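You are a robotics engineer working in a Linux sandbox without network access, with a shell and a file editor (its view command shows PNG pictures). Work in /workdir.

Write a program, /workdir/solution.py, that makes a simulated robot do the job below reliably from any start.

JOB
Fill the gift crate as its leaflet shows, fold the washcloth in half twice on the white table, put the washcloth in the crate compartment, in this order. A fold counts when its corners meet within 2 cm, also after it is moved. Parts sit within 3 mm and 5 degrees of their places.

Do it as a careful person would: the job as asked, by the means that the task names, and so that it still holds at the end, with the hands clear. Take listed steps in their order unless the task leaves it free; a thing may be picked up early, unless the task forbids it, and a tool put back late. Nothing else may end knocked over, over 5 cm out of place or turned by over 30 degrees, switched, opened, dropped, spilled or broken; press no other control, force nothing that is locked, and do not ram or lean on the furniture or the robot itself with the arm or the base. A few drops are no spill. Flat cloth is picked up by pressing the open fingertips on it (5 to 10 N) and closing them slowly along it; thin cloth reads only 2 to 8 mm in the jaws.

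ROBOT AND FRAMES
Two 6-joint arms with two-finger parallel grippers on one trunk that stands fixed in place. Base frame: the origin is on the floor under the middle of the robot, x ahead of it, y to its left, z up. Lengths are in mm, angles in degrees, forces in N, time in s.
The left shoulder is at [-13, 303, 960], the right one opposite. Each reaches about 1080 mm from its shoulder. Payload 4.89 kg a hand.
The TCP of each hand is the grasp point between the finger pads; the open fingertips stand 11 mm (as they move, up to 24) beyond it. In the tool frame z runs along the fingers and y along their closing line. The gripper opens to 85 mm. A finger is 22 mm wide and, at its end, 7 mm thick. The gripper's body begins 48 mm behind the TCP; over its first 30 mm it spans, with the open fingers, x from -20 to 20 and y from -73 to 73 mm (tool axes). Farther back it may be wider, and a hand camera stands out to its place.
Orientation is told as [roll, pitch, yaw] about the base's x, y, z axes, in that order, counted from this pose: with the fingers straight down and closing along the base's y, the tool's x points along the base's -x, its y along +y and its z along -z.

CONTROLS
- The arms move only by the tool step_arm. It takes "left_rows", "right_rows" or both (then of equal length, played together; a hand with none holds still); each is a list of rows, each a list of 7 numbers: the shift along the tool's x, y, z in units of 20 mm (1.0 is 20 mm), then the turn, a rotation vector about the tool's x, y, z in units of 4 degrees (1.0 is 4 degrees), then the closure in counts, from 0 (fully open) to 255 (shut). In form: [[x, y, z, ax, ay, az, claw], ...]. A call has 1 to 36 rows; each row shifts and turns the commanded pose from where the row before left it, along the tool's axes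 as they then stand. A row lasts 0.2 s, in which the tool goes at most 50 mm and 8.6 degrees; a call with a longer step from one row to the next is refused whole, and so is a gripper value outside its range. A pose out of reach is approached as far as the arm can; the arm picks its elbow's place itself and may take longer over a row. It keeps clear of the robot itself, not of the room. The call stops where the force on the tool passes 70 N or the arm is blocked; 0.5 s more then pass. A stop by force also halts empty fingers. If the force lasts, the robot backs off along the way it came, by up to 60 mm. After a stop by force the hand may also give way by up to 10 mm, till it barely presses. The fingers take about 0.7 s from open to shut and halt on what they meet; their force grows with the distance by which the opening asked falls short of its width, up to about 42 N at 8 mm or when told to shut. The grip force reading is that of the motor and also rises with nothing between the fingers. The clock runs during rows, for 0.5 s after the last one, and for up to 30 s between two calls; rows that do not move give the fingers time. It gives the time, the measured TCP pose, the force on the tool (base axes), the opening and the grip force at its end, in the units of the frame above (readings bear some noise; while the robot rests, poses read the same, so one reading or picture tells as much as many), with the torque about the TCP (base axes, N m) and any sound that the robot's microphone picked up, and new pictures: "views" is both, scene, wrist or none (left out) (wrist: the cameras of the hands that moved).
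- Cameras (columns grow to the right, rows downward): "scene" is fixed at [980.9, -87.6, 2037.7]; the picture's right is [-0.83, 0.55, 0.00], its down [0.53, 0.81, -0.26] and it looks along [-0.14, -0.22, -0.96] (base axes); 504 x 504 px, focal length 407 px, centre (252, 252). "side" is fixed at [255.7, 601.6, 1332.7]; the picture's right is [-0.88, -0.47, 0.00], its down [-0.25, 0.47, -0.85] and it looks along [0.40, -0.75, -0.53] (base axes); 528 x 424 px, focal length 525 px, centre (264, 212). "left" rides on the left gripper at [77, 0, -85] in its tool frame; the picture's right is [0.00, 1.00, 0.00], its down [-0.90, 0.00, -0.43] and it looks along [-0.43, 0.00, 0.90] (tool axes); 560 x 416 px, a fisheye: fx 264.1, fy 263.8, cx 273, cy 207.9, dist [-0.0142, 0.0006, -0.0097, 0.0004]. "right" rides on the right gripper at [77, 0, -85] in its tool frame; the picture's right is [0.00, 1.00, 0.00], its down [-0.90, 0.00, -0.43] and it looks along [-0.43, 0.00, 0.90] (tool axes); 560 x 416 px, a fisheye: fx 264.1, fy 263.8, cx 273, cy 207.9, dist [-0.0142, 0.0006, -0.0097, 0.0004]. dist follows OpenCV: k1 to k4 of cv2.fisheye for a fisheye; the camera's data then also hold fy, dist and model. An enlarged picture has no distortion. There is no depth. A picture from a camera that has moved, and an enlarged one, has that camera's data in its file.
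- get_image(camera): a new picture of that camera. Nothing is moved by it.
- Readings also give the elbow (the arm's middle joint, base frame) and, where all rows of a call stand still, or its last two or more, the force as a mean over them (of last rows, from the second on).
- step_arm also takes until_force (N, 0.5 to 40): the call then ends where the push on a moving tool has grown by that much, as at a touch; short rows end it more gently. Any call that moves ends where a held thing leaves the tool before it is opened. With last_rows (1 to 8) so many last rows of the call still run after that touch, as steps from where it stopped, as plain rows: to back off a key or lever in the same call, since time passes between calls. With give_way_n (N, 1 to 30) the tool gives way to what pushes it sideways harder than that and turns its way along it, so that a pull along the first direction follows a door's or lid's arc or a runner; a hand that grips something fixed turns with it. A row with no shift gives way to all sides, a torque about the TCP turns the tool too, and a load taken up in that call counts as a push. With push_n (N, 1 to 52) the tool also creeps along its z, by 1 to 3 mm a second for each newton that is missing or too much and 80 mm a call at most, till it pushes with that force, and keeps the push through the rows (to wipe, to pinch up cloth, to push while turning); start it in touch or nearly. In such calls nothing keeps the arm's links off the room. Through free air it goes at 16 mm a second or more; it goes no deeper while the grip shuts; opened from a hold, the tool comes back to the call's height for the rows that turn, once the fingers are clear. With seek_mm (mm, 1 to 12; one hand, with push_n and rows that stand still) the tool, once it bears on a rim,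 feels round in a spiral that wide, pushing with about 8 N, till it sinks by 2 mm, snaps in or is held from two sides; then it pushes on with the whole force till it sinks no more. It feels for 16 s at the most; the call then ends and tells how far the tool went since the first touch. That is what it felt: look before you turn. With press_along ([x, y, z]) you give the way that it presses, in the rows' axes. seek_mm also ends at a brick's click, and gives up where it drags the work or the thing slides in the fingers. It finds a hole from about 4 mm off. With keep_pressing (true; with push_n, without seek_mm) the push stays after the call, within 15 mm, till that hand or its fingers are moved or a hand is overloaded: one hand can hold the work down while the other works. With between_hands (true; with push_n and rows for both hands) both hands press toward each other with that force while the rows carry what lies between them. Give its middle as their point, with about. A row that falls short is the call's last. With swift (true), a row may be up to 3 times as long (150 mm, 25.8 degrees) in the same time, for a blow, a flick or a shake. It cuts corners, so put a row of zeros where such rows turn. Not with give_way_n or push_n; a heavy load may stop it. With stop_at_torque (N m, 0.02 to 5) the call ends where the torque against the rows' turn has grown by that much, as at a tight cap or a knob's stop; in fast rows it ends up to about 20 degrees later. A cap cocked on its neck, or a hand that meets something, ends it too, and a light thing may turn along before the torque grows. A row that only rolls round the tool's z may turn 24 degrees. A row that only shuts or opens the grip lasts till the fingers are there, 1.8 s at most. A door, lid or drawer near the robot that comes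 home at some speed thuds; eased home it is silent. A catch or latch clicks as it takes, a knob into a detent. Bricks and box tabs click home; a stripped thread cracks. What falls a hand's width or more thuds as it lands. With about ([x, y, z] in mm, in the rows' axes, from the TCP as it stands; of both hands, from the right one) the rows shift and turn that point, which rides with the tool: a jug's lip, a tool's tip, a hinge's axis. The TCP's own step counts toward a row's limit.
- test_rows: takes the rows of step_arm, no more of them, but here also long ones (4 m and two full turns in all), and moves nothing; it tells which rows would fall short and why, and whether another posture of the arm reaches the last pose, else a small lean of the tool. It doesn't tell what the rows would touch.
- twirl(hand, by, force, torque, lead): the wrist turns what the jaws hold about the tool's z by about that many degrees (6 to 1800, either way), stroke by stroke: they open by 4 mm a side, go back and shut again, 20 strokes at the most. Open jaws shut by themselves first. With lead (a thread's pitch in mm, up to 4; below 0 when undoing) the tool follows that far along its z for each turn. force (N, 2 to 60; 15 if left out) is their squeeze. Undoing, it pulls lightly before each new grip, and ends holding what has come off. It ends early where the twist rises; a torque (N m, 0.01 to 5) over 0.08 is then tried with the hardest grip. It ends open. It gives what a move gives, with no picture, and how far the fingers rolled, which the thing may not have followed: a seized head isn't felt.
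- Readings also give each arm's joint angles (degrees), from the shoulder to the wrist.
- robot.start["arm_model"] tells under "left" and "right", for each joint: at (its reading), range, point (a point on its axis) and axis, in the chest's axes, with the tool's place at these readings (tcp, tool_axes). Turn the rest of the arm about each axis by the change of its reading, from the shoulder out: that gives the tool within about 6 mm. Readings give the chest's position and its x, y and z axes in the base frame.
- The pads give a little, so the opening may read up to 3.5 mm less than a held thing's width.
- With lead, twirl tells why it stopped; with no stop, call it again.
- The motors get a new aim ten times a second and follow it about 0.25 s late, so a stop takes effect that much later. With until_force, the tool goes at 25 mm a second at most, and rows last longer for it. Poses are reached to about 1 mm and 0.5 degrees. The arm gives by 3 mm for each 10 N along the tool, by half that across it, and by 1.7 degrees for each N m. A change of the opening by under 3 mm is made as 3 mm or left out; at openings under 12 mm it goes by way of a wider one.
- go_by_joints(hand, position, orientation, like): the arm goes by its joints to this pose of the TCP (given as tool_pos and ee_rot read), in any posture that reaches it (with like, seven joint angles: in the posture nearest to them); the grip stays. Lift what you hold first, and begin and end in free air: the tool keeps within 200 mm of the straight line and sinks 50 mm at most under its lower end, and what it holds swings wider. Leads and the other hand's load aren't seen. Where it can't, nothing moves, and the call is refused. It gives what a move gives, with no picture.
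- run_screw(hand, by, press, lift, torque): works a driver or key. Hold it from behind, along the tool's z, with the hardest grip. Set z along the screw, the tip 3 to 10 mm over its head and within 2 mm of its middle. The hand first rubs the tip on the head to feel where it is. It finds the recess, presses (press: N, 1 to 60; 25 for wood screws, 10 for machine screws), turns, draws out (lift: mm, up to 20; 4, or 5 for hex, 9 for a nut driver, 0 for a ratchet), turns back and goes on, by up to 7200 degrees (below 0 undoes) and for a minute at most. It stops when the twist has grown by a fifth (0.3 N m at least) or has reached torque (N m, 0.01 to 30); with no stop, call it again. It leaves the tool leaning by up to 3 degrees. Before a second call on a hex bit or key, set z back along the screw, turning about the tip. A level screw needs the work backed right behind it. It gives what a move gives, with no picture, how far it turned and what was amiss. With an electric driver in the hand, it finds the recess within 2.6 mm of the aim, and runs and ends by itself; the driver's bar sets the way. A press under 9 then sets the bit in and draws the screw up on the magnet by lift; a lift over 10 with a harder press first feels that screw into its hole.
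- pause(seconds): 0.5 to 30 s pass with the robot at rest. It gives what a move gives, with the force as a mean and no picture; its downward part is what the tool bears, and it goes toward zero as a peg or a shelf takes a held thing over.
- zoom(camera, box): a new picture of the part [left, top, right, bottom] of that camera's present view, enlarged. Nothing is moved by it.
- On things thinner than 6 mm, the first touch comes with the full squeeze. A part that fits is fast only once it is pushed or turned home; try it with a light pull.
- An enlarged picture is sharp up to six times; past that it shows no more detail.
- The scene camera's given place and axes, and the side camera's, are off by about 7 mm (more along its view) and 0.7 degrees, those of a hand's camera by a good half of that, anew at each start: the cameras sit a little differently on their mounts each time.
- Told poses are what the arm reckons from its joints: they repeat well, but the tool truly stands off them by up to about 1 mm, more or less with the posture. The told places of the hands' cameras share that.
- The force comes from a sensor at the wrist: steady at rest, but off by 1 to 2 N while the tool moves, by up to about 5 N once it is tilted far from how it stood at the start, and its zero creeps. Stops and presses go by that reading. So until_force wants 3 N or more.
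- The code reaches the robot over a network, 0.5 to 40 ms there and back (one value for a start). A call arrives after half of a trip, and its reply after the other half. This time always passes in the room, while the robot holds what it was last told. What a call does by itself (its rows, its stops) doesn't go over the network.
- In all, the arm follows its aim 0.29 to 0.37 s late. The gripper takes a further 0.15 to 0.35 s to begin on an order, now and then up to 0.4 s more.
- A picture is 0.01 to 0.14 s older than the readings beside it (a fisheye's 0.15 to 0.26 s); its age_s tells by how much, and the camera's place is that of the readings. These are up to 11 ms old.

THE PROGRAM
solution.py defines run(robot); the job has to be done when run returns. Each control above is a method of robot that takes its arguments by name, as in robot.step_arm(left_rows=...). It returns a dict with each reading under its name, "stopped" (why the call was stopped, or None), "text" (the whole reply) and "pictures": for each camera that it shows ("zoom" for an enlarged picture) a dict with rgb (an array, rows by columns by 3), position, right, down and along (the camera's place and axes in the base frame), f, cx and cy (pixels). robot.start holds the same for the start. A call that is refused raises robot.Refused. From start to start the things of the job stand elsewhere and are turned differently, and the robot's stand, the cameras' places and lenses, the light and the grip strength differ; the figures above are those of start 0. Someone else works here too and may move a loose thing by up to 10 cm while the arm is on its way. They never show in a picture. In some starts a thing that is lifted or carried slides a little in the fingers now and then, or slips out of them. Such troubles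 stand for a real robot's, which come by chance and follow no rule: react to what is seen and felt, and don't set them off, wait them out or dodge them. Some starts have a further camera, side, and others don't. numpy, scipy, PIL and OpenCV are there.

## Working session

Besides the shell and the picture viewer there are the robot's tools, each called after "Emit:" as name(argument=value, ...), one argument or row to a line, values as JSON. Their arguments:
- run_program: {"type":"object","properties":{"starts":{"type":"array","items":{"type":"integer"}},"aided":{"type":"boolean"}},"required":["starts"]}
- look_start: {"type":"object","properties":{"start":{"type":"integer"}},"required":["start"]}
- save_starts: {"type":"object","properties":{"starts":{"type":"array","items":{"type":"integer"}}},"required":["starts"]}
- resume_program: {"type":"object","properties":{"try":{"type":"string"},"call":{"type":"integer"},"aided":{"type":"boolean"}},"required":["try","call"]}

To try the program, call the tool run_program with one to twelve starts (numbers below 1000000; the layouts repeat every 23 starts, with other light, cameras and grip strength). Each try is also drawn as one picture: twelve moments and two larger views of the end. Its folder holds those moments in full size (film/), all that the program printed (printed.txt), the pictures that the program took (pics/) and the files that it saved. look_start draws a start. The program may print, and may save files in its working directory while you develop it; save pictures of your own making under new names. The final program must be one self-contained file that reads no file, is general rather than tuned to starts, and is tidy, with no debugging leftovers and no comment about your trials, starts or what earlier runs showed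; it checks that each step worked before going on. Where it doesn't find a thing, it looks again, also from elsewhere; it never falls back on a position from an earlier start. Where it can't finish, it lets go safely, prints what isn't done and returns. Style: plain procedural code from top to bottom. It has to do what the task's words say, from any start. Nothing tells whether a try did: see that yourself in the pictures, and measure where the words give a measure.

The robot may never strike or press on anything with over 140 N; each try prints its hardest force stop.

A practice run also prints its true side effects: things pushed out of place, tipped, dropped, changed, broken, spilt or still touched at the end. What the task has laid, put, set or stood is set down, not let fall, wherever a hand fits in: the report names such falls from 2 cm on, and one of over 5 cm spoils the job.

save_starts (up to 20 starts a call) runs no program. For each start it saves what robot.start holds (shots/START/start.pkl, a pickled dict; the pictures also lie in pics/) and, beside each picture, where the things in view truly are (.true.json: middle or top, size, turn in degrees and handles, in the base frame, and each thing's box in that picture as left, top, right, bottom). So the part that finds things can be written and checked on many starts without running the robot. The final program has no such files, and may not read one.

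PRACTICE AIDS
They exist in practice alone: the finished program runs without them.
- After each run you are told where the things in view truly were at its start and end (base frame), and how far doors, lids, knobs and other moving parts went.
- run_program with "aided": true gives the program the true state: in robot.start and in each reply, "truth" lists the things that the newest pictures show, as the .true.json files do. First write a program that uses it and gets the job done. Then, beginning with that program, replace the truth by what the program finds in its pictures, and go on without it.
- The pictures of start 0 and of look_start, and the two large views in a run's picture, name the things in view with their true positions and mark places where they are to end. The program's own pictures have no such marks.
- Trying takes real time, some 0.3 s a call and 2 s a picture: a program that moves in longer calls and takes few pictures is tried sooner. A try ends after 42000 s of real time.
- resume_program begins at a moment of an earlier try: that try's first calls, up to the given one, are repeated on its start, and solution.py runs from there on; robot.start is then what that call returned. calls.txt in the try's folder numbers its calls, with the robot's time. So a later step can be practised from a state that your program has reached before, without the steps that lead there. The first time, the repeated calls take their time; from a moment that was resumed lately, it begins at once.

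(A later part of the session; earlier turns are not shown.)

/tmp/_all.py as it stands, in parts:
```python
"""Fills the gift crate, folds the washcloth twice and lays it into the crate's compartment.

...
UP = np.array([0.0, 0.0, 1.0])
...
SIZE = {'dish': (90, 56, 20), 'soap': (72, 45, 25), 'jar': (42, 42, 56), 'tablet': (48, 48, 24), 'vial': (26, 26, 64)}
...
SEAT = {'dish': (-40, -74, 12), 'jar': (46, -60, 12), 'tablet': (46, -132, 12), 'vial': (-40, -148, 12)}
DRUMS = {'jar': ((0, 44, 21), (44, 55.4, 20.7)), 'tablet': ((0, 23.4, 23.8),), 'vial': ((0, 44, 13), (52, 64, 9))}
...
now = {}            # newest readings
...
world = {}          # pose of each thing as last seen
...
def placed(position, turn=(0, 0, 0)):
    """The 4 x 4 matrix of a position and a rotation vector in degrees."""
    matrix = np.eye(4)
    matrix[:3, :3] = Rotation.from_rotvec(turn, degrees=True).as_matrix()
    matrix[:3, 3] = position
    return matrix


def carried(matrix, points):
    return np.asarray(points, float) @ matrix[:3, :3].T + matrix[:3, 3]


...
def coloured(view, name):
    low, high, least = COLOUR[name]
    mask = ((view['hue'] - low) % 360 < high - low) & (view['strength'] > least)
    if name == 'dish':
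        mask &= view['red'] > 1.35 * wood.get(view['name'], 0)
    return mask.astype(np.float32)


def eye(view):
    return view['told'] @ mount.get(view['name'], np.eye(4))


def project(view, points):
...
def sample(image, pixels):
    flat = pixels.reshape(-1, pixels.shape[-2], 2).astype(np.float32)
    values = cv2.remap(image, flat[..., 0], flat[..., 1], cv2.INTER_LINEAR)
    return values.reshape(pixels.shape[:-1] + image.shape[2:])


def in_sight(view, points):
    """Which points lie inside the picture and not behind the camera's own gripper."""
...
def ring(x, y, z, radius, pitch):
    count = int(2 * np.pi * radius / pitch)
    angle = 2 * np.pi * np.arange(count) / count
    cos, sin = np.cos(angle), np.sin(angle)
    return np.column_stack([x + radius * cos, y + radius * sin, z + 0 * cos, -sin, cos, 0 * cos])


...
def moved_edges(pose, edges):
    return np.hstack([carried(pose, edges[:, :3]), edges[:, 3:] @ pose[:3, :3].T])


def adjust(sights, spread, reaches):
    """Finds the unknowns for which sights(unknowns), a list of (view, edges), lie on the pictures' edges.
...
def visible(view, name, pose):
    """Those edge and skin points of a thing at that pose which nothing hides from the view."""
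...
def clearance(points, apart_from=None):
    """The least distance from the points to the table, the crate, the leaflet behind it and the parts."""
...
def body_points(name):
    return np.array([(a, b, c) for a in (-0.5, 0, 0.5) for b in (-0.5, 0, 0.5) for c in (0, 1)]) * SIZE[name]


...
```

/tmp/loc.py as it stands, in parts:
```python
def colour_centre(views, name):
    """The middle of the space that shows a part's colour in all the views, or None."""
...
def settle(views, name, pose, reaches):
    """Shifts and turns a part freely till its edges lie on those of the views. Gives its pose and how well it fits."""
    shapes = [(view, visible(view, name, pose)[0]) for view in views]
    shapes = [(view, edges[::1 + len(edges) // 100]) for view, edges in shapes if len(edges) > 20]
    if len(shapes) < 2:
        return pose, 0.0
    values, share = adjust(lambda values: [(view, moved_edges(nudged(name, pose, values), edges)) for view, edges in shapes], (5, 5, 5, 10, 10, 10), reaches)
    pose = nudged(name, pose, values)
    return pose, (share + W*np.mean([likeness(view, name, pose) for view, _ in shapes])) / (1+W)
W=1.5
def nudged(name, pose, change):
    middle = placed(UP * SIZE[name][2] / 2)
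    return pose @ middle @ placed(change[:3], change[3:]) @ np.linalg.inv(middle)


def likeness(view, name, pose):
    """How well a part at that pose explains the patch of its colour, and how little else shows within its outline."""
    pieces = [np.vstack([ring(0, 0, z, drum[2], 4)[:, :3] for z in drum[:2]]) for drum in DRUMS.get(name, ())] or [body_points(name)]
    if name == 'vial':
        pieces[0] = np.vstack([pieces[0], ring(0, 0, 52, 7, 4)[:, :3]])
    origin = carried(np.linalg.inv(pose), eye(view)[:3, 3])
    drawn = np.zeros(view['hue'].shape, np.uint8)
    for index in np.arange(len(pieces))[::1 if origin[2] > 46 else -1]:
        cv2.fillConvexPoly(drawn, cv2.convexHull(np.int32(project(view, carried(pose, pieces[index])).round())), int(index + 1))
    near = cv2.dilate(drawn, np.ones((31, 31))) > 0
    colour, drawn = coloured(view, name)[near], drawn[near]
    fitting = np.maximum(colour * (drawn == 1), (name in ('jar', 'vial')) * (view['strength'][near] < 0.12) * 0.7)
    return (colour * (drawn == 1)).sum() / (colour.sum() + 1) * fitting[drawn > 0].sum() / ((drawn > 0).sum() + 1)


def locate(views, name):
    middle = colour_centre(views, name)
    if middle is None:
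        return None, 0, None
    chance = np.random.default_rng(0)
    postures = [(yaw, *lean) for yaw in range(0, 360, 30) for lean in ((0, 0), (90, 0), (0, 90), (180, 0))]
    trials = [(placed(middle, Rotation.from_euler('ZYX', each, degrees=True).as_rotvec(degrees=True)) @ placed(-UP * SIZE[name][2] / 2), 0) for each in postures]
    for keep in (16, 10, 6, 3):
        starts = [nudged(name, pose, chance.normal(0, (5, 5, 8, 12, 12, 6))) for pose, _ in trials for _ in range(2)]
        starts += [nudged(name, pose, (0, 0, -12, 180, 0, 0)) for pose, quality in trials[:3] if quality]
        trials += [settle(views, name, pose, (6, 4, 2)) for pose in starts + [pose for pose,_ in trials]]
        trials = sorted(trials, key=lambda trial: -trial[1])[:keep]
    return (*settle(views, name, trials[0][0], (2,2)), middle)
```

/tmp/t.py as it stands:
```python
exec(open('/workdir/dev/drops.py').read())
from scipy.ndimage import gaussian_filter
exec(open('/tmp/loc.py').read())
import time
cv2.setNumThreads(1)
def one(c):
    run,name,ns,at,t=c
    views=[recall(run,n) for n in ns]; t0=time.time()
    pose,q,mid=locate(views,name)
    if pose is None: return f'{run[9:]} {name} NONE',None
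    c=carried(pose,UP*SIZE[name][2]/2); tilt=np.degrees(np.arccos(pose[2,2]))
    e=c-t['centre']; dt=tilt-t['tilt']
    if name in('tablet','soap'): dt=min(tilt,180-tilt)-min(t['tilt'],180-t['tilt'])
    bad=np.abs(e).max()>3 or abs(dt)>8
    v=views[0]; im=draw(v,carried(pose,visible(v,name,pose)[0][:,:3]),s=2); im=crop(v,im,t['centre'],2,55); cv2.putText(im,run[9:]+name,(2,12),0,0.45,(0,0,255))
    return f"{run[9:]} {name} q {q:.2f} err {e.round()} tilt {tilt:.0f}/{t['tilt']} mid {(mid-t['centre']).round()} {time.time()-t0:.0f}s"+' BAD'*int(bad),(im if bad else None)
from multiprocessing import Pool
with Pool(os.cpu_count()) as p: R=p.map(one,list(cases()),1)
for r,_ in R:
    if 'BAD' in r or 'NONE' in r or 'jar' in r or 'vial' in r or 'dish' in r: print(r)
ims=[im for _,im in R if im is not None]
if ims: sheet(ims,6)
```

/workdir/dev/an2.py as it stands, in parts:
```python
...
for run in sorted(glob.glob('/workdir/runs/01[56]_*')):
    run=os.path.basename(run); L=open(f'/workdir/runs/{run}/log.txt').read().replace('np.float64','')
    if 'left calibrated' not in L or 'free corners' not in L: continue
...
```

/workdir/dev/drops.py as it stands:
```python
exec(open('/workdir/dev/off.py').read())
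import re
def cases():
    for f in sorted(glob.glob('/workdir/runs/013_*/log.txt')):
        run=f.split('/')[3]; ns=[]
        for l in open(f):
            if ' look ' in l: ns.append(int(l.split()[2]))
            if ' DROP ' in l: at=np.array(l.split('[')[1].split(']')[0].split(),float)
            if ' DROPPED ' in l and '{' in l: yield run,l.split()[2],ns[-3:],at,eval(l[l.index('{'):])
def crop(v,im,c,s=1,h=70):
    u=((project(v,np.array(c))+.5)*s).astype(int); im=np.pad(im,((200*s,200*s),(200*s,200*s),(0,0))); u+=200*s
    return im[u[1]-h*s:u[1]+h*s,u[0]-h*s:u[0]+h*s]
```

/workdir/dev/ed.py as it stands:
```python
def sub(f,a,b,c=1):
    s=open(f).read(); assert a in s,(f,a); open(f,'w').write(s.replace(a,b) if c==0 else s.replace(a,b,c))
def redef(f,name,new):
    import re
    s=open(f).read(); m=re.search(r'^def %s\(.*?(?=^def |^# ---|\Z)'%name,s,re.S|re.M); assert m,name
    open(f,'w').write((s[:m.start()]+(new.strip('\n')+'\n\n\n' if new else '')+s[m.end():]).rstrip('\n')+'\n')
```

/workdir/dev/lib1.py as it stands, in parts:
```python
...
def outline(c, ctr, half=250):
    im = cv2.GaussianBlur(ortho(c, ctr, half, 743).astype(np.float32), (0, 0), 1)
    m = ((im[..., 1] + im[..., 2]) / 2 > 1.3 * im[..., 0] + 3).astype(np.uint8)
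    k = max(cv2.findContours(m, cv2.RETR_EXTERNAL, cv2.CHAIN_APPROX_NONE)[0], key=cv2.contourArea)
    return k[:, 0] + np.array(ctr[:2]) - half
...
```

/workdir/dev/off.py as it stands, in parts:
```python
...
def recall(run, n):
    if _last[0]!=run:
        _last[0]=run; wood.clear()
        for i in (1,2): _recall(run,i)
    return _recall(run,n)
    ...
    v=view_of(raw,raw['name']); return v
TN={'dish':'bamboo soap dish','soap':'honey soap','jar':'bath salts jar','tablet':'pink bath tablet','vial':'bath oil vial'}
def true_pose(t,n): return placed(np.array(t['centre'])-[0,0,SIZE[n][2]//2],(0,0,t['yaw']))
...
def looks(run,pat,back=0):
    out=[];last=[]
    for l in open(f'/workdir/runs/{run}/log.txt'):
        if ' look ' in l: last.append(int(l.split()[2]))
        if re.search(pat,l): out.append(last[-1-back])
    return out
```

View /tmp/c.png

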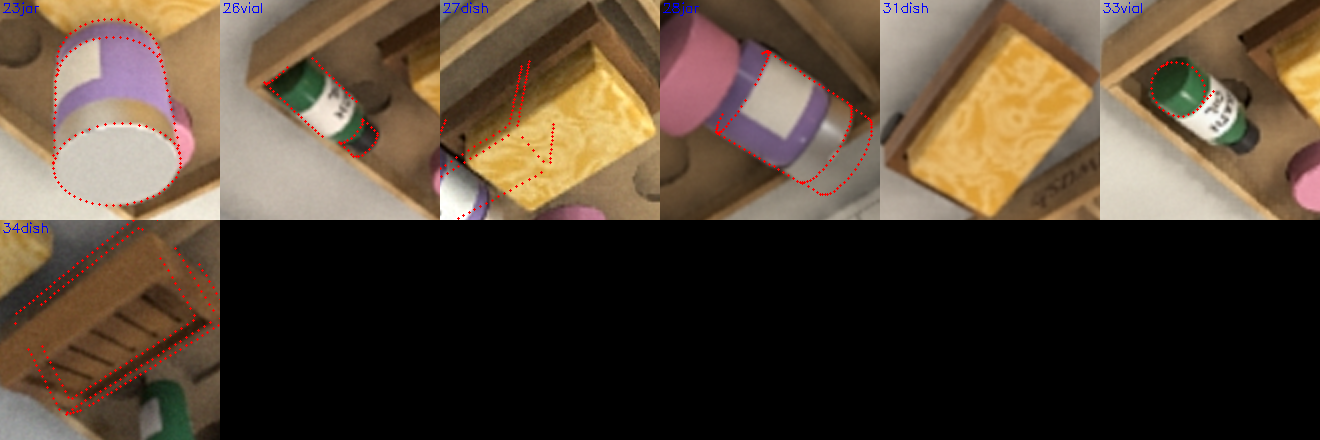

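```bash
cd /workdir/dev; python3 - <<'E'
from ed import *
f='/tmp/loc.py'
redef(f,'likeness','''
def likeness(view, name, pose):
    """How well a part at that pose explains the patch of its colour, and how little else shows within its outline."""
    pieces = [np.vstack([ring(0, 0, z, drum[2], 4)[:, :3] for z in drum[:2]]) for drum in DRUMS.get(name, ())] or [body_points(name)]
    if name == 'vial':
        pieces[0] = np.vstack([pieces[0], ring(0, 0, 52, 7, 4)[:, :3]])
    origin = carried(np.linalg.inv(pose), eye(view)[:3, 3])
    drawn = np.zeros(view['hue'].shape, np.uint8)
    for index in np.arange(len(pieces))[::1 if origin[2] > 46 else -1]:
        cv2.fillConvexPoly(drawn, cv2.convexHull(np.int32(project(view, carried(pose, pieces[index])).round())), int(index + 1))
    explained = view['patch'][drawn == 1].sum()
    plain = (view['strength'][drawn > 0] < 0.12).sum() * (name in ('jar', 'vial'))
    return explained / (view['patch'].sum() + 1) * (explained + 0.8 * plain) / (np.count_nonzero(drawn) + 1)
''')
redef(f,'locate','''
def locate(views, name):
    middle = colour_centre(views, name)
    if middle is None:
        return None, 0, None
    for view in views:
        radius = view['f'] * 0.9 * max(SIZE[name]) / np.linalg.norm(eye(view)[:3, 3] - middle)
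        view['patch'] = coloured(view, name) * cv2.circle(np.zeros(view['hue'].shape), np.int32(project(view, middle)), int(radius), 1, -1)
    chance = np.random.default_rng(0)
    postures = [(yaw, *lean) for yaw in range(0, 360, 20) for lean in ((0, 0), (90, 0), (0, 90), (180, 0))]
    trials = [(placed(middle, Rotation.from_euler('ZYX', each, degrees=True).as_rotvec(degrees=True)) @ placed(-UP * SIZE[name][2] / 2), 0) for each in postures]
    for keep in (24, 16, 10, 6):
        starts = [nudged(name, pose, chance.normal(0, spread * np.array((4, 4, 8, 10, 10, 4)))) for pose, _ in trials for spread in (0, 1, 1.5)]
        starts += [nudged(name, pose, (0, 0, shift, 180, 0, 0)) for pose, quality in trials[:4] for shift in (0, -12) if quality]
        found, trials = sorted([settle(views, name, pose, (6, 4, 2)) for pose in starts], key=lambda trial: -trial[1]), []
        for pose, quality in found:
            if len(trials) < keep and all(np.abs(pose - other)[:3, 3].max() > 3 for other, _ in trials):
                trials.append((pose, quality))
    return (*settle(views, name, trials[0][0], (2,2)), middle)
''')
sub(f,"return pose, (share + W*np.mean([likeness(view, name, pose) for view, _ in shapes])) / (1+W)","""sunk = max(0, -4 - clearance(carried(pose, 0.5 * body_points(name) + UP * SIZE[name][2] / 4), name) + 4)
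    return pose, (share + np.mean([likeness(view, name, pose) for view in views])) / 2 - sunk / 50""")
E
sed -i "s/p.map(one,list(cases()),1)/p.map(one,[c for c in cases() if c[1] in 'jar vial dish'],1)/" /tmp/t.py
time OMP_NUM_THREADS=1 python3 /tmp/t.py
```

```text
23 vial q 0.78 err [-0.  0.  0.] tilt 1/0 mid [-2.  0. -1.] 5s
23 jar q 0.77 err [0. 1. 1.] tilt 0/0 mid [ -3.   6. -18.] 5s
25 vial q 0.74 err [ 1. -0. -1.] tilt 70/69 mid [-2. -1.  5.] 5s
25 jar q 0.72 err [ 0. -1. -0.] tilt 1/0 mid [ -9.   8. -16.] 5s
25 dish q 0.80 err [-1. -8. -0.] tilt 1/0 mid [-1. -7.  5.] 6s BAD
26 vial q 0.73 err [-1. -0.  0.] tilt 90/90 mid [-21.   0.  -1.] 5s
26 jar q 0.84 err [-2.  1. -2.] tilt 176/180 mid [-2.  1. 12.] 5s
26 dish q 0.88 err [-1. -0.  0.] tilt 0/0 mid [-4.  2.  8.] 5s
27 vial q 0.78 err [-1.  0. -1.] tilt 89/90 mid [-2.  1.  5.] 5s
27 jar q 0.76 err [ 0.  1. -1.] tilt 89/91 mid [-13.   0.  -3.] 5s
27 dish q 0.30 err [-28. -17.  18.] tilt 86/0 mid [-22. -21.  -2.] 6s BAD
28 vial q 0.78 err [ 2.  1. -1.] tilt 1/0 mid [-1.  3.  2.] 5s
28 jar q 0.73 err [1. 1. 1.] tilt 77/77 mid [ 5. -4.  6.] 5s
29 vial q 0.66 err [ 0.  0. -1.] tilt 88/90 mid [-8. -2.  1.] 5s
29 jar q 0.81 err [ 0. -1.  0.] tilt 88/89 mid [-0.  4. -2.] 5s
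30 vial q 0.72 err [ 1. -2.  3.] tilt 2/0 mid [-2. -3.  3.] 5s
30 jar q 0.78 err [ 1. -2.  2.] tilt 91/91 mid [-6. -9.  4.] 5s
31 vial q 0.74 err [-0.  0. -1.] tilt 87/90 mid [ 2. -1.  3.] 5s
31 jar q 0.73 err [ 0. -0.  1.] tilt 0/0 mid [ -7.   5. -12.] 5s
31 dish q 0.32 err [107. 175.  10.] tilt 35/18 mid [ 94. 185.   5.] 6s BAD
32 vial q 0.69 err [-0. -2.  1.] tilt 95/90 mid [-7. -4.  0.] 6s
32 jar q 0.44 err [-1. -1. -1.] tilt 81/13 mid [ -9.  -9. -10.] 6s BAD
33 vial q 0.60 err [1. 0. 7.] tilt 85/96 mid [-21.  -0.   1.] 5s BAD
33 jar q 0.73 err [ 0.  0. -1.] tilt 89/90 mid [-10.  -8.   8.] 5s
34 vial q 0.70 err [ 1. -1.  0.] tilt 1/0 mid [-0.  1. -3.] 5s
34 jar q 0.75 err [ 2. -1. -1.] tilt 88/90 mid [-11.   1.  -3.] 5s
34 dish q 0.67 err [ 1. -1. -9.] tilt 3/24 mid [ 3.  1. -6.] 6s BAD
real	1m16.717s
user	2m26.989s
sys	0m0.459s
```

```bash
cd /workdir/dev; python3 - <<'E'
from ed import *
f='/tmp/loc.py'
sub(f,"spread * np.array((4, 4, 8, 10, 10, 4)))) for pose, _ in trials for spread in (0, 1, 1.5)]","spread * np.array([*SIZE[name], 90, 90, 40]))) for pose, _ in trials for spread in (0, 0.1, 0.15, 0.2)]")
sub(f,"for keep in (24, 16, 10, 6):","for keep in (30, 24, 16, 10, 6):")
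sub(f,"(share + np.mean([likeness(view, name, pose) for view in views])) / 2","0.6*share + 0.4*np.mean([likeness(view, name, pose) for view in views])")
sub(f,"(6, 4, 2)","(7, 4, 3, 2)")
E
time OMP_NUM_THREADS=1 python3 /tmp/t.py | cut -c1-52,70-
```

```text
23 vial q 0.80 err [-0.  0.  0.] tilt 1/0 mid [-2.  
23 jar q 0.78 err [0. 1. 1.] tilt 0/0 mid [ -3.   6.
25 vial q 0.73 err [ 1. -0. -1.] tilt 70/69 mid [-2.
25 jar q 0.75 err [ 1. -1. -0.] tilt 1/0 mid [ -9.  
25 dish q 0.94 err [-0.  0. -0.] tilt 179/0 mid [-1.
26 vial q 0.74 err [-1. -0.  0.] tilt 90/90 mid [-21
26 jar q 0.81 err [-1. -0. -2.] tilt 180/180 mid [-2
26 dish q 0.89 err [-1. -0.  0.] tilt 0/0 mid [-4.  
27 vial q 0.78 err [-1.  0. -1.] tilt 89/90 mid [-2.
27 jar q 0.78 err [ 1.  0. -1.] tilt 89/91 mid [-13.
27 dish q 0.39 err [-29. -12.  23.] tilt 110/0 mid [1s BAD
28 vial q 0.79 err [ 2.  1. -1.] tilt 1/0 mid [-1.  
28 jar q 0.74 err [1. 1. 1.] tilt 77/77 mid [ 5. -4.
29 vial q 0.68 err [-1.  0.  0.] tilt 89/90 mid [-8.
29 jar q 0.81 err [ 0. -0.  0.] tilt 88/89 mid [-0. 
30 vial q 0.74 err [ 1. -2.  3.] tilt 2/0 mid [-2. -
30 jar q 0.77 err [ 1. -2.  2.] tilt 91/91 mid [-6. 
31 vial q 0.69 err [-0.  0. -1.] tilt 87/90 mid [ 2.
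31 jar q 0.76 err [ 0. -0.  0.] tilt 0/0 mid [ -7.  
31 dish q 0.46 err [124. 171.  12.] tilt 143/18 mid 10s BAD
32 vial q 0.69 err [-0. -2.  1.] tilt 94/90 mid [-7.
32 jar q 0.64 err [-0. -2. -0.] tilt 13/13 mid [ -9.
33 vial q 0.72 err [ 0. -0.  1.] tilt 99/96 mid [-21
33 jar q 0.74 err [ 0.  0. -1.] tilt 89/90 mid [-10.
34 vial q 0.74 err [ 1. -1.  0.] tilt 1/0 mid [-0.  
34 jar q 0.78 err [ 2. -1. -1.] tilt 87/90 mid [-11.
34 dish q 0.88 err [ 1. -1.  0.] tilt 24/24 mid [ 3.
real	2m24.028s
user	4m35.134s
sys	0m0.432s
```

```bash
cd /workdir/dev; cp -r p p_017; cat > /tmp/new_locate.py <<'E'

# ---------------------------------------------------------------- finding a part however it lies

def middle_of(name, pose):
    return carried(pose, UP * SIZE[name][2] / 2)


def nudged(name, pose, change):
    """A part's pose after a shift and a turn about its middle, both in its own axes."""
    middle = placed(UP * SIZE[name][2] / 2)
    return pose @ middle @ placed(change[:3], change[3:]) @ np.linalg.inv(middle)


def colour_centre(views, name):
    """The middle of the space that shows a part's colour in the views, or None."""
    grid = world['crate'][:3, 3] + np.moveaxis(np.mgrid[-270:130:5, -330:560:5, 5:90:5], 0, -1).reshape(80, -1, 3)
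    shares = [sample(cv2.GaussianBlur(coloured(view, name), (0, 0), 8), project(view, grid)) * in_sight(view, grid) for view in views]
    share = np.sort(shares, axis=0)[-2:].prod(0) * (0.1 + np.min(shares, axis=0))
    near = (np.linalg.norm(grid - grid.reshape(-1, 3)[share.argmax()], axis=-1) < 50) & (share > 0.3 * share.max())
    return np.average(grid[near], axis=0, weights=share[near]) if share.max() > 0.001 else None


def likeness(view, name, pose):
    """How well a part at that pose explains the view's patch of colour, and how little but caps and labels show beside it."""
    pieces = [np.vstack([ring(0, 0, z, drum[2], 4)[:, :3] for z in drum[:2]]) for drum in DRUMS.get(name, ())] or [body_points(name)]
    if name == 'vial':
        pieces[0] = np.vstack([pieces[0], ring(0, 0, 52, 7, 4)[:, :3]])
    cap_in_front = carried(np.linalg.inv(pose), eye(view)[:3, 3])[2] > 46
    drawn = np.zeros(view['patch'].shape, np.uint8)
    for number, piece in list(enumerate(pieces, 1))[::1 if cap_in_front else -1]:
        cv2.fillConvexPoly(drawn, cv2.convexHull(np.int32(project(view, carried(pose, piece)).round())), number)
    explained = view['patch'][drawn == 1].sum()
    plain = (view['strength'][drawn > 0] < 0.12).sum() * (len(pieces) - 1)
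    return explained / (view['patch'].sum() + 1) * (explained + 0.8 * plain) / (np.count_nonzero(drawn) + 1)


def settle(views, name, pose, reaches):
    """Shifts and turns a part freely till its edges lie on those of the views. Gives its pose and how well it fits."""
    shapes = [(view, visible(view, name, pose)[0]) for view in views]
    shapes = [(view, edges[::1 + len(edges) // 100]) for view, edges in shapes if len(edges) > 20]
    if len(shapes) < 2:
        return pose, 0.0
    values, share = adjust(lambda change: [(view, moved_edges(nudged(name, pose, change), edges)) for view, edges in shapes],
                           (5, 5, 5, 10, 10, 10), reaches)
    pose = nudged(name, pose, values)
    sunk = max(0, -clearance(carried(pose, body_points(name) / 2 + UP * SIZE[name][2] / 4), name) - 4)
    return pose, 0.6 * share + 0.4 * np.mean([likeness(view, name, pose) for view in views]) - sunk / 50


def locate(views, name, expected):
    """Seeks a part in any posture, by refining ever fewer and better guesses. Gives its pose and how well it fits."""
    middle = colour_centre(views, name)
    if middle is None:
        return expected, 0.0
    for view in views:
        radius = 0.9 * max(SIZE[name]) * view['f'] / np.linalg.norm(eye(view)[:3, 3] - middle)
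        view['patch'] = coloured(view, name) * cv2.circle(np.zeros(view['hue'].shape), np.int32(project(view, middle)), int(radius), 1, -1)
    chance, upright = np.random.default_rng(0), placed(middle - UP * SIZE[name][2] / 2)
    guesses = [expected] * 3 + [nudged(name, upright @ placed((0, 0, 0), UP * yaw), (0, 0, 0, *lean))
                                for yaw in range(0, 360, 20) for lean in ((0, 0, 0), (90, 0, 0), (0, 90, 0), (0, 180, 0))]
    for keep in (30, 24, 16, 10, 6):
        starts = [nudged(name, pose, chance.normal(0, spread * np.array([*SIZE[name], 90, 90, 40])))
                  for pose in guesses for spread in (0, 0.1, 0.15, 0.2)]
        starts += [nudged(name, pose, (0, 0, shift, 180, 0, 0)) for pose in guesses[:4] for shift in (0, -12)]
        guesses = []
        for pose, _ in sorted((settle(views, name, pose, (7, 4, 3, 2)) for pose in starts), key=lambda trial: -trial[1]):
            if len(guesses) < keep and all(np.abs(pose - other).max() > 3 for other in guesses):
                guesses.append(pose)
    return settle(views, name, guesses[0], (2, 2))
E
cat > /tmp/t.py <<'E'
exec(open('/workdir/dev/off.py').read())
exec(open('/tmp/new_locate.py').read())
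import time
cv2.setNumThreads(1)
def cases():
    for f in sorted(glob.glob('/workdir/runs/013_*/log.txt')):
        run=f.split('/')[3]; ns=[]
        for l in open(f):
            if ' look ' in l: ns.append(int(l.split()[2]))
            if ' DROP ' in l: break
            if 'SEATED?' in l: yield run,l.split()[2],ns[-2:],l.split('SEATED?')[1].split('true')[0]
def one(c):
    run,name,ns,old=c
    views=[recall(run,n) for n in ns]
    t=next(t for t in now['truth'] if t['name']==TN[name])
    seat=world['crate']@placed(SEAT[name],(0,0,90)) if name!='soap' else world['dish']@placed(UP*14)
    pose,q=locate(views,name,seat)
    e=middle_of(name,pose)-middle_of(name,seat); tilt=np.degrees(np.arccos(pose[2,2]))
    return f"{run[9:]} {name} q {q:.2f} off {e.round(1)} tilt {tilt:.0f} true {(t['centre']-middle_of(name,seat)).round()} {t['tilt']}  old z {old.split()[-2]}"
from multiprocessing import Pool
with Pool(2) as p: R=p.map(one,list(cases()),1)
for r in sorted(R,key=lambda r:r.split()[1]): print(r)
E
time OMP_NUM_THREADS=1 python3 /tmp/t.py
```

```text
23 dish q 0.94 off [0.8 0.8 0.2] tilt 180 true [ 1. -0.  0.] 0  old z 0.1
24 dish q 0.94 off [-0.4  0.3 -0. ] tilt 179 true [1. 1. 0.] 0  old z 0.3
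25 dish q 0.94 off [-0.7  0.2  0.4] tilt 180 true [-1. -0.  0.] 0  old z 0.4
26 dish q 0.93 off [-1.2 -0.6  0.5] tilt 0 true [-0. -2.  0.] 0  old z -0.
27 dish q 0.95 off [1.  0.6 0.7] tilt 180 true [2. 0. 0.] 0  old z 0.3
28 dish q 0.95 off [1.  0.6 0.2] tilt 179 true [ 0. -0.  0.] 0  old z -0.
29 dish q 0.95 off [ 0.5 -0.   0.5] tilt 0 true [0. 0. 0.] 0  old z 0.3
30 dish q 0.93 off [-0.2  1.1  2.5] tilt 179 true [-1.  3.  0.] 0  old z 0.3
31 dish q 0.93 off [ 1.1 -1.1 -0. ] tilt 0 true [ 1. -1.  0.] 0  old z 0.4
32 dish q 0.92 off [-0.7 -0.7  0.5] tilt 180 true [-0.  1.  0.] 0  old z 0.
33 dish q 0.94 off [1.1 1.  0.2] tilt 180 true [1. 1. 0.] 0  old z 0.2
34 dish q 0.92 off [-1.2 -0.7  0.5] tilt 180 true [-2. -0.  0.] 0  old z 0.
23 jar q 0.76 off [ 0.3 -1.3  0.5] tilt 1 true [ 1. -2.  0.] 0  old z 0.
25 jar q 0.75 off [-0.1 -1.1  0.4] tilt 0 true [-1. -1.  0.] 0  old z -0.
26 jar q 0.69 off [ 0.3 -1.5  0.5] tilt 1 true [ 1. -1.  0.] 0  old z 0.
27 jar q 0.76 off [-0.7 -0.7  0.3] tilt 1 true [ 0. -1.  0.] 0  old z -0.
28 jar q 0.73 off [0.2 0.7 0.3] tilt 1 true [-1. -1.  0.] 0  old z -0.
29 jar q 0.72 off [-0.3 -0.8  0.6] tilt 1 true [ 0. -0.  0.] 0  old z -0.
30 jar q 0.70 off [-1.2 -0.8  1.6] tilt 1 true [-3.  1.  0.] 0  old z -0.
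31 jar q 0.77 off [-0.8  0.1 -0.5] tilt 179 true [-0.  0.  0.] 0  old z 0.
32 jar q 0.70 off [0.9 0.8 0.5] tilt 1 true [0. 3. 0.] 0  old z 0.
33 jar q 0.76 off [-0.2  0.9  0.6] tilt 1 true [-0.  0.  0.] 0  old z 0.
34 jar q 0.70 off [1.4 0.5 0.8] tilt 1 true [0. 1. 0.] 0  old z 0.
23 soap q 0.93 off [-1.9 -2.8 -0.4] tilt 179 true [-2. -4. -0.] 0  old z 0.5
24 soap q 0.93 off [-0.8 -0.2 -0.4] tilt 180 true [ 0.  2. -0.] 0  old z 0.9
25 soap q 0.95 off [ 2.4 -0.8 -0.3] tilt 179 true [ 2. -1. -0.] 0  old z 0.7
26 soap q 0.95 off [2.7 2.  0.6] tilt 1 true [ 3.  1. -0.] 0  old z 1.2
27 soap q 0.92 off [ 0.5 -1.   0.5] tilt 1 true [ 2. -1. -0.] 0  old z 0.5
28 soap q 0.93 off [ 1.2  1.8 -0.3] tilt 179 true [ 1.  1. -0.] 0  old z 1.7
29 soap q 0.93 off [ 0.9 -1.8  0. ] tilt 179 true [ 1. -1. -0.] 0  old z 1.5
30 soap q 0.92 off [0.4 0.7 0.6] tilt 180 true [-1.  3. -0.] 0  old z 1.4
31 soap q 0.95 off [ 1.1 -1.1 -0.5] tilt 179 true [ 1. -1. -0.] 0  old z 0.6
32 soap q 0.93 off [-0.3 -1.   0.9] tilt 1 true [ 0.  0. -0.] 0  old z 1.8
33 soap q 0.86 off [ 1.1 -0.7  0.2] tilt 1 true [ 1. -1. -0.] 0  old z 0.5
34 soap q 0.93 off [ 0.5 -0.8  0. ] tilt 179 true [ 0. -0. -0.] 0  old z -0.
23 tablet q 0.92 off [-0.2  0.7 -0.5] tilt 178 true [-0.  0.  0.] 0  old z 0.
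25 tablet q 0.94 off [ 0.8 -0.5 -0.6] tilt 179 true [ 1. -1.  0.] 0  old z -0.
26 tablet q 0.92 off [-0.7 -0.4 -0.6] tilt 178 true [-0. -0.  0.] 0  old z -0.
27 tablet q 0.94 off [ 1.2 -0.3 -0.7] tilt 179 true [ 2. -1.  0.] 0  old z 0.
28 tablet q 0.92 off [-0.9  0.3  0. ] tilt 2 true [-2. -1.  0.] 0  old z 0.
29 tablet q 0.94 off [-0.  -1.1  0.6] tilt 1 true [-0. -1.  0.] 0  old z -0.
30 tablet q 0.93 off [-2.   2.2  1.7] tilt 180 true [-3.  4.  0.] 0  old z -0.
31 tablet q 0.85 off [ 0.   0.5 -0.3] tilt 177 true [0. 1. 0.] 0  old z 0.
32 tablet q 0.92 off [ 0.2 -0.2 -0.6] tilt 178 true [-0.  2.  0.] 0  old z -0.
33 tablet q 0.93 off [ 1.   0.  -0.4] tilt 179 true [ 2. -1.  0.] 0  old z -0.
34 tablet q 0.92 off [-0.7  1.   0.1] tilt 179 true [-1.  1.  0.] 0  old z 0.
23 vial q 0.76 off [ 0.8  0.1 -0.1] tilt 1 true [ 1. -0.  0.] 0  old z -0.
25 vial q 0.79 off [ 1.9 -1.3 -0.3] tilt 2 true [ 1. -1.  0.] 0  old z 0.
26 vial q 0.81 off [ 0.3 -1.7  0.2] tilt 1 true [ 1. -1.  0.] 0  old z 0.
27 vial q 0.76 off [ 0.  -0.1  0.8] tilt 1 true [ 1. -0.  0.] 0  old z -0.
28 vial q 0.75 off [ 0.2 -0.7 -0.3] tilt 2 true [-1. -0.  0.] 0  old z 0.
29 vial q 0.77 off [-0.4  0.3  0.6] tilt 2 true [-0.  1.  0.] 0  old z 0.
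30 vial q 0.73 off [-0.2  1.4  2.5] tilt 0 true [-0.  4.  0.] 0  old z -0.
31 vial q 0.77 off [ 1.2 -0.6  0.8] tilt 0 true [ 2. -0.  0.] 0  old z -0.
32 vial q 0.77 off [ 0.9 -1.  -0.4] tilt 3 true [-0.  1.  0.] 0  old z 0.
33 vial q 0.73 off [ 0.7 -0.2  0.4] tilt 0 true [ 1. -0.  0.] 0  old z -0.
34 vial q 0.78 off [0.7 0.5 0.7] tilt 1 true [0. 1. 0.] 0  old z 0.
real	3m35.846s
user	7m1.005s
sys	0m0.681s
```

```bash
cd /workdir/dev; cat > /tmp/t3.py <<'E'
exec(open('/workdir/dev/off.py').read())
for f in sorted(glob.glob('/workdir/runs/01[367]_*/log.txt')):
    run=f.split('/')[3]
    ns=looks(run,r'SEATED\? soap')
    if not ns: continue
    recall(run,ns[0]); T={t['name']:t for t in now['truth']}
    s,d=T['honey soap'],T['bamboo soap dish']; c=T.get('gift crate')
    L=open(f).read().replace('np.float64','').split('\n'); i=next(i for i,l in enumerate(L) if 'SEATED? soap' in l)
    low=[l for l in L[:i] if 'lowered' in l or 'FELT' in l][-1]
    g=[l for l in L[:i] if 'grasp soap' in l][-1]
    print(run,np.array(s['centre'])-d['centre'],s['yaw']-d['yaw'],'dish-crate',np.array(d['centre'])[:2]-np.array(c.get('centre',c.get('top')))[:2] if c else None,low[5:],g.split('((')[1][:8])
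print(c)
E
python3 /tmp/t3.py
```

```text
013_start23 [-1. -1. 16.] -180.0 dish-crate [-40. -75.]  lowered, above 3.7 180, 15,
013_start24 [-1.  1. 16.] -180.0 dish-crate [-41. -75.] lowered, above 0.1 180, 0, 
013_start25 [ 0. -1. 16.] -180.0 dish-crate [-39. -74.] FELT 1.5 above -0.0 0, 0, (8
013_start26 [ 1.  0. 16.] 180.0 dish-crate [-40. -72.] lowered, above 5.7 90, 0, (
013_start27 [ 1.  0. 16.] 1.0 dish-crate [-39. -74.] lowered, above 0.3 180, 0, 
013_start28 [ 1.  1. 16.] 180.0 dish-crate [-39. -73.] FELT 0.5 above 0.9 180, 0, 
013_start29 [ 0. -1. 16.] 180.0 dish-crate [-38. -75.] lowered, above 4.5 180, 0, 
013_start30 [ 1.  1. 16.] 0.0 dish-crate [-37. -75.]  FELT 3.5 above 6.1 180, 0, 
013_start31 [ 0. -1. 16.] -180.0 dish-crate [-39. -75.] lowered, above 0.0 180, 30,
013_start32 [ 0. -1. 16.] 0.0 dish-crate [-41. -75.] lowered, above 5.3 0, 0, (8
013_start33 [ 1. -1. 16.] 0.0 dish-crate [-39. -73.] lowered, above 0.6 0, 0, (8
013_start34 [ 0. -1. 16.] 180.0 dish-crate [-40. -75.]  FELT 0.5 above 0.4 270, 0, 
{'name': 'gift crate', 'centre': [875.0, -370.0, 757.0], 'size': [360.0, 200.0, 34.0], 'yaw': -90.0, 'tilt': 0, 'foot_top_z': [740.0, 774.0]}
```

```bash
cd /workdir/runs; ls 012_start1 016_start24 | head -30; cat 012_start1/printed.txt | head; tail -5 012_start1/calls.txt | cut -c1-200; grep -h "track crate" 01[367]*/log.txt | sed 's/.* q //' | cut -c1-4 | sort | uniq -c | head -12; grep -h "^[0-9.]* grasp" 013*/log.txt | sed 's/np.float64//g' | awk '{print $3,$6}' | sort | uniq -c
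```

```text
012_start1:
calls.txt
film
film.png
log.txt
pics
printed.txt
solution.py
v

016_start24:
calls.txt
film
film.png
log.txt
pics
printed.txt
solution.py
v
FAILED the tablet cannot be reached
192 231.3 s pause
193 231.3 s get_image
194 233.6 s step_arm
195 234.6 s pause
196 234.6 s get_image
      1 0.50
      1 0.68
      1 0.69
      3 0.70
      1 0.71
      4 0.72
      4 0.73
      7 0.74
      6 0.75
      5 0.76
      6 0.77
     10 0.78
     15 dish 
     19 dish 0,
      1 dish 30,
      1 jar -45,
     16 jar 0,
      9 jar 15,
      4 jar 30,
      1 jar 45,
      2 soap 
      1 soap -15,
      1 soap -30,
     20 soap 0,
      2 soap 15,
      2 soap 30,
      1 tablet 
      1 tablet -15,
      1 tablet -30,
      9 tablet 0,
      7 tablet 15,
      6 tablet 30,
      7 vial -15,
      9 vial 0,
      5 vial 15,
      1 vial 30,
```

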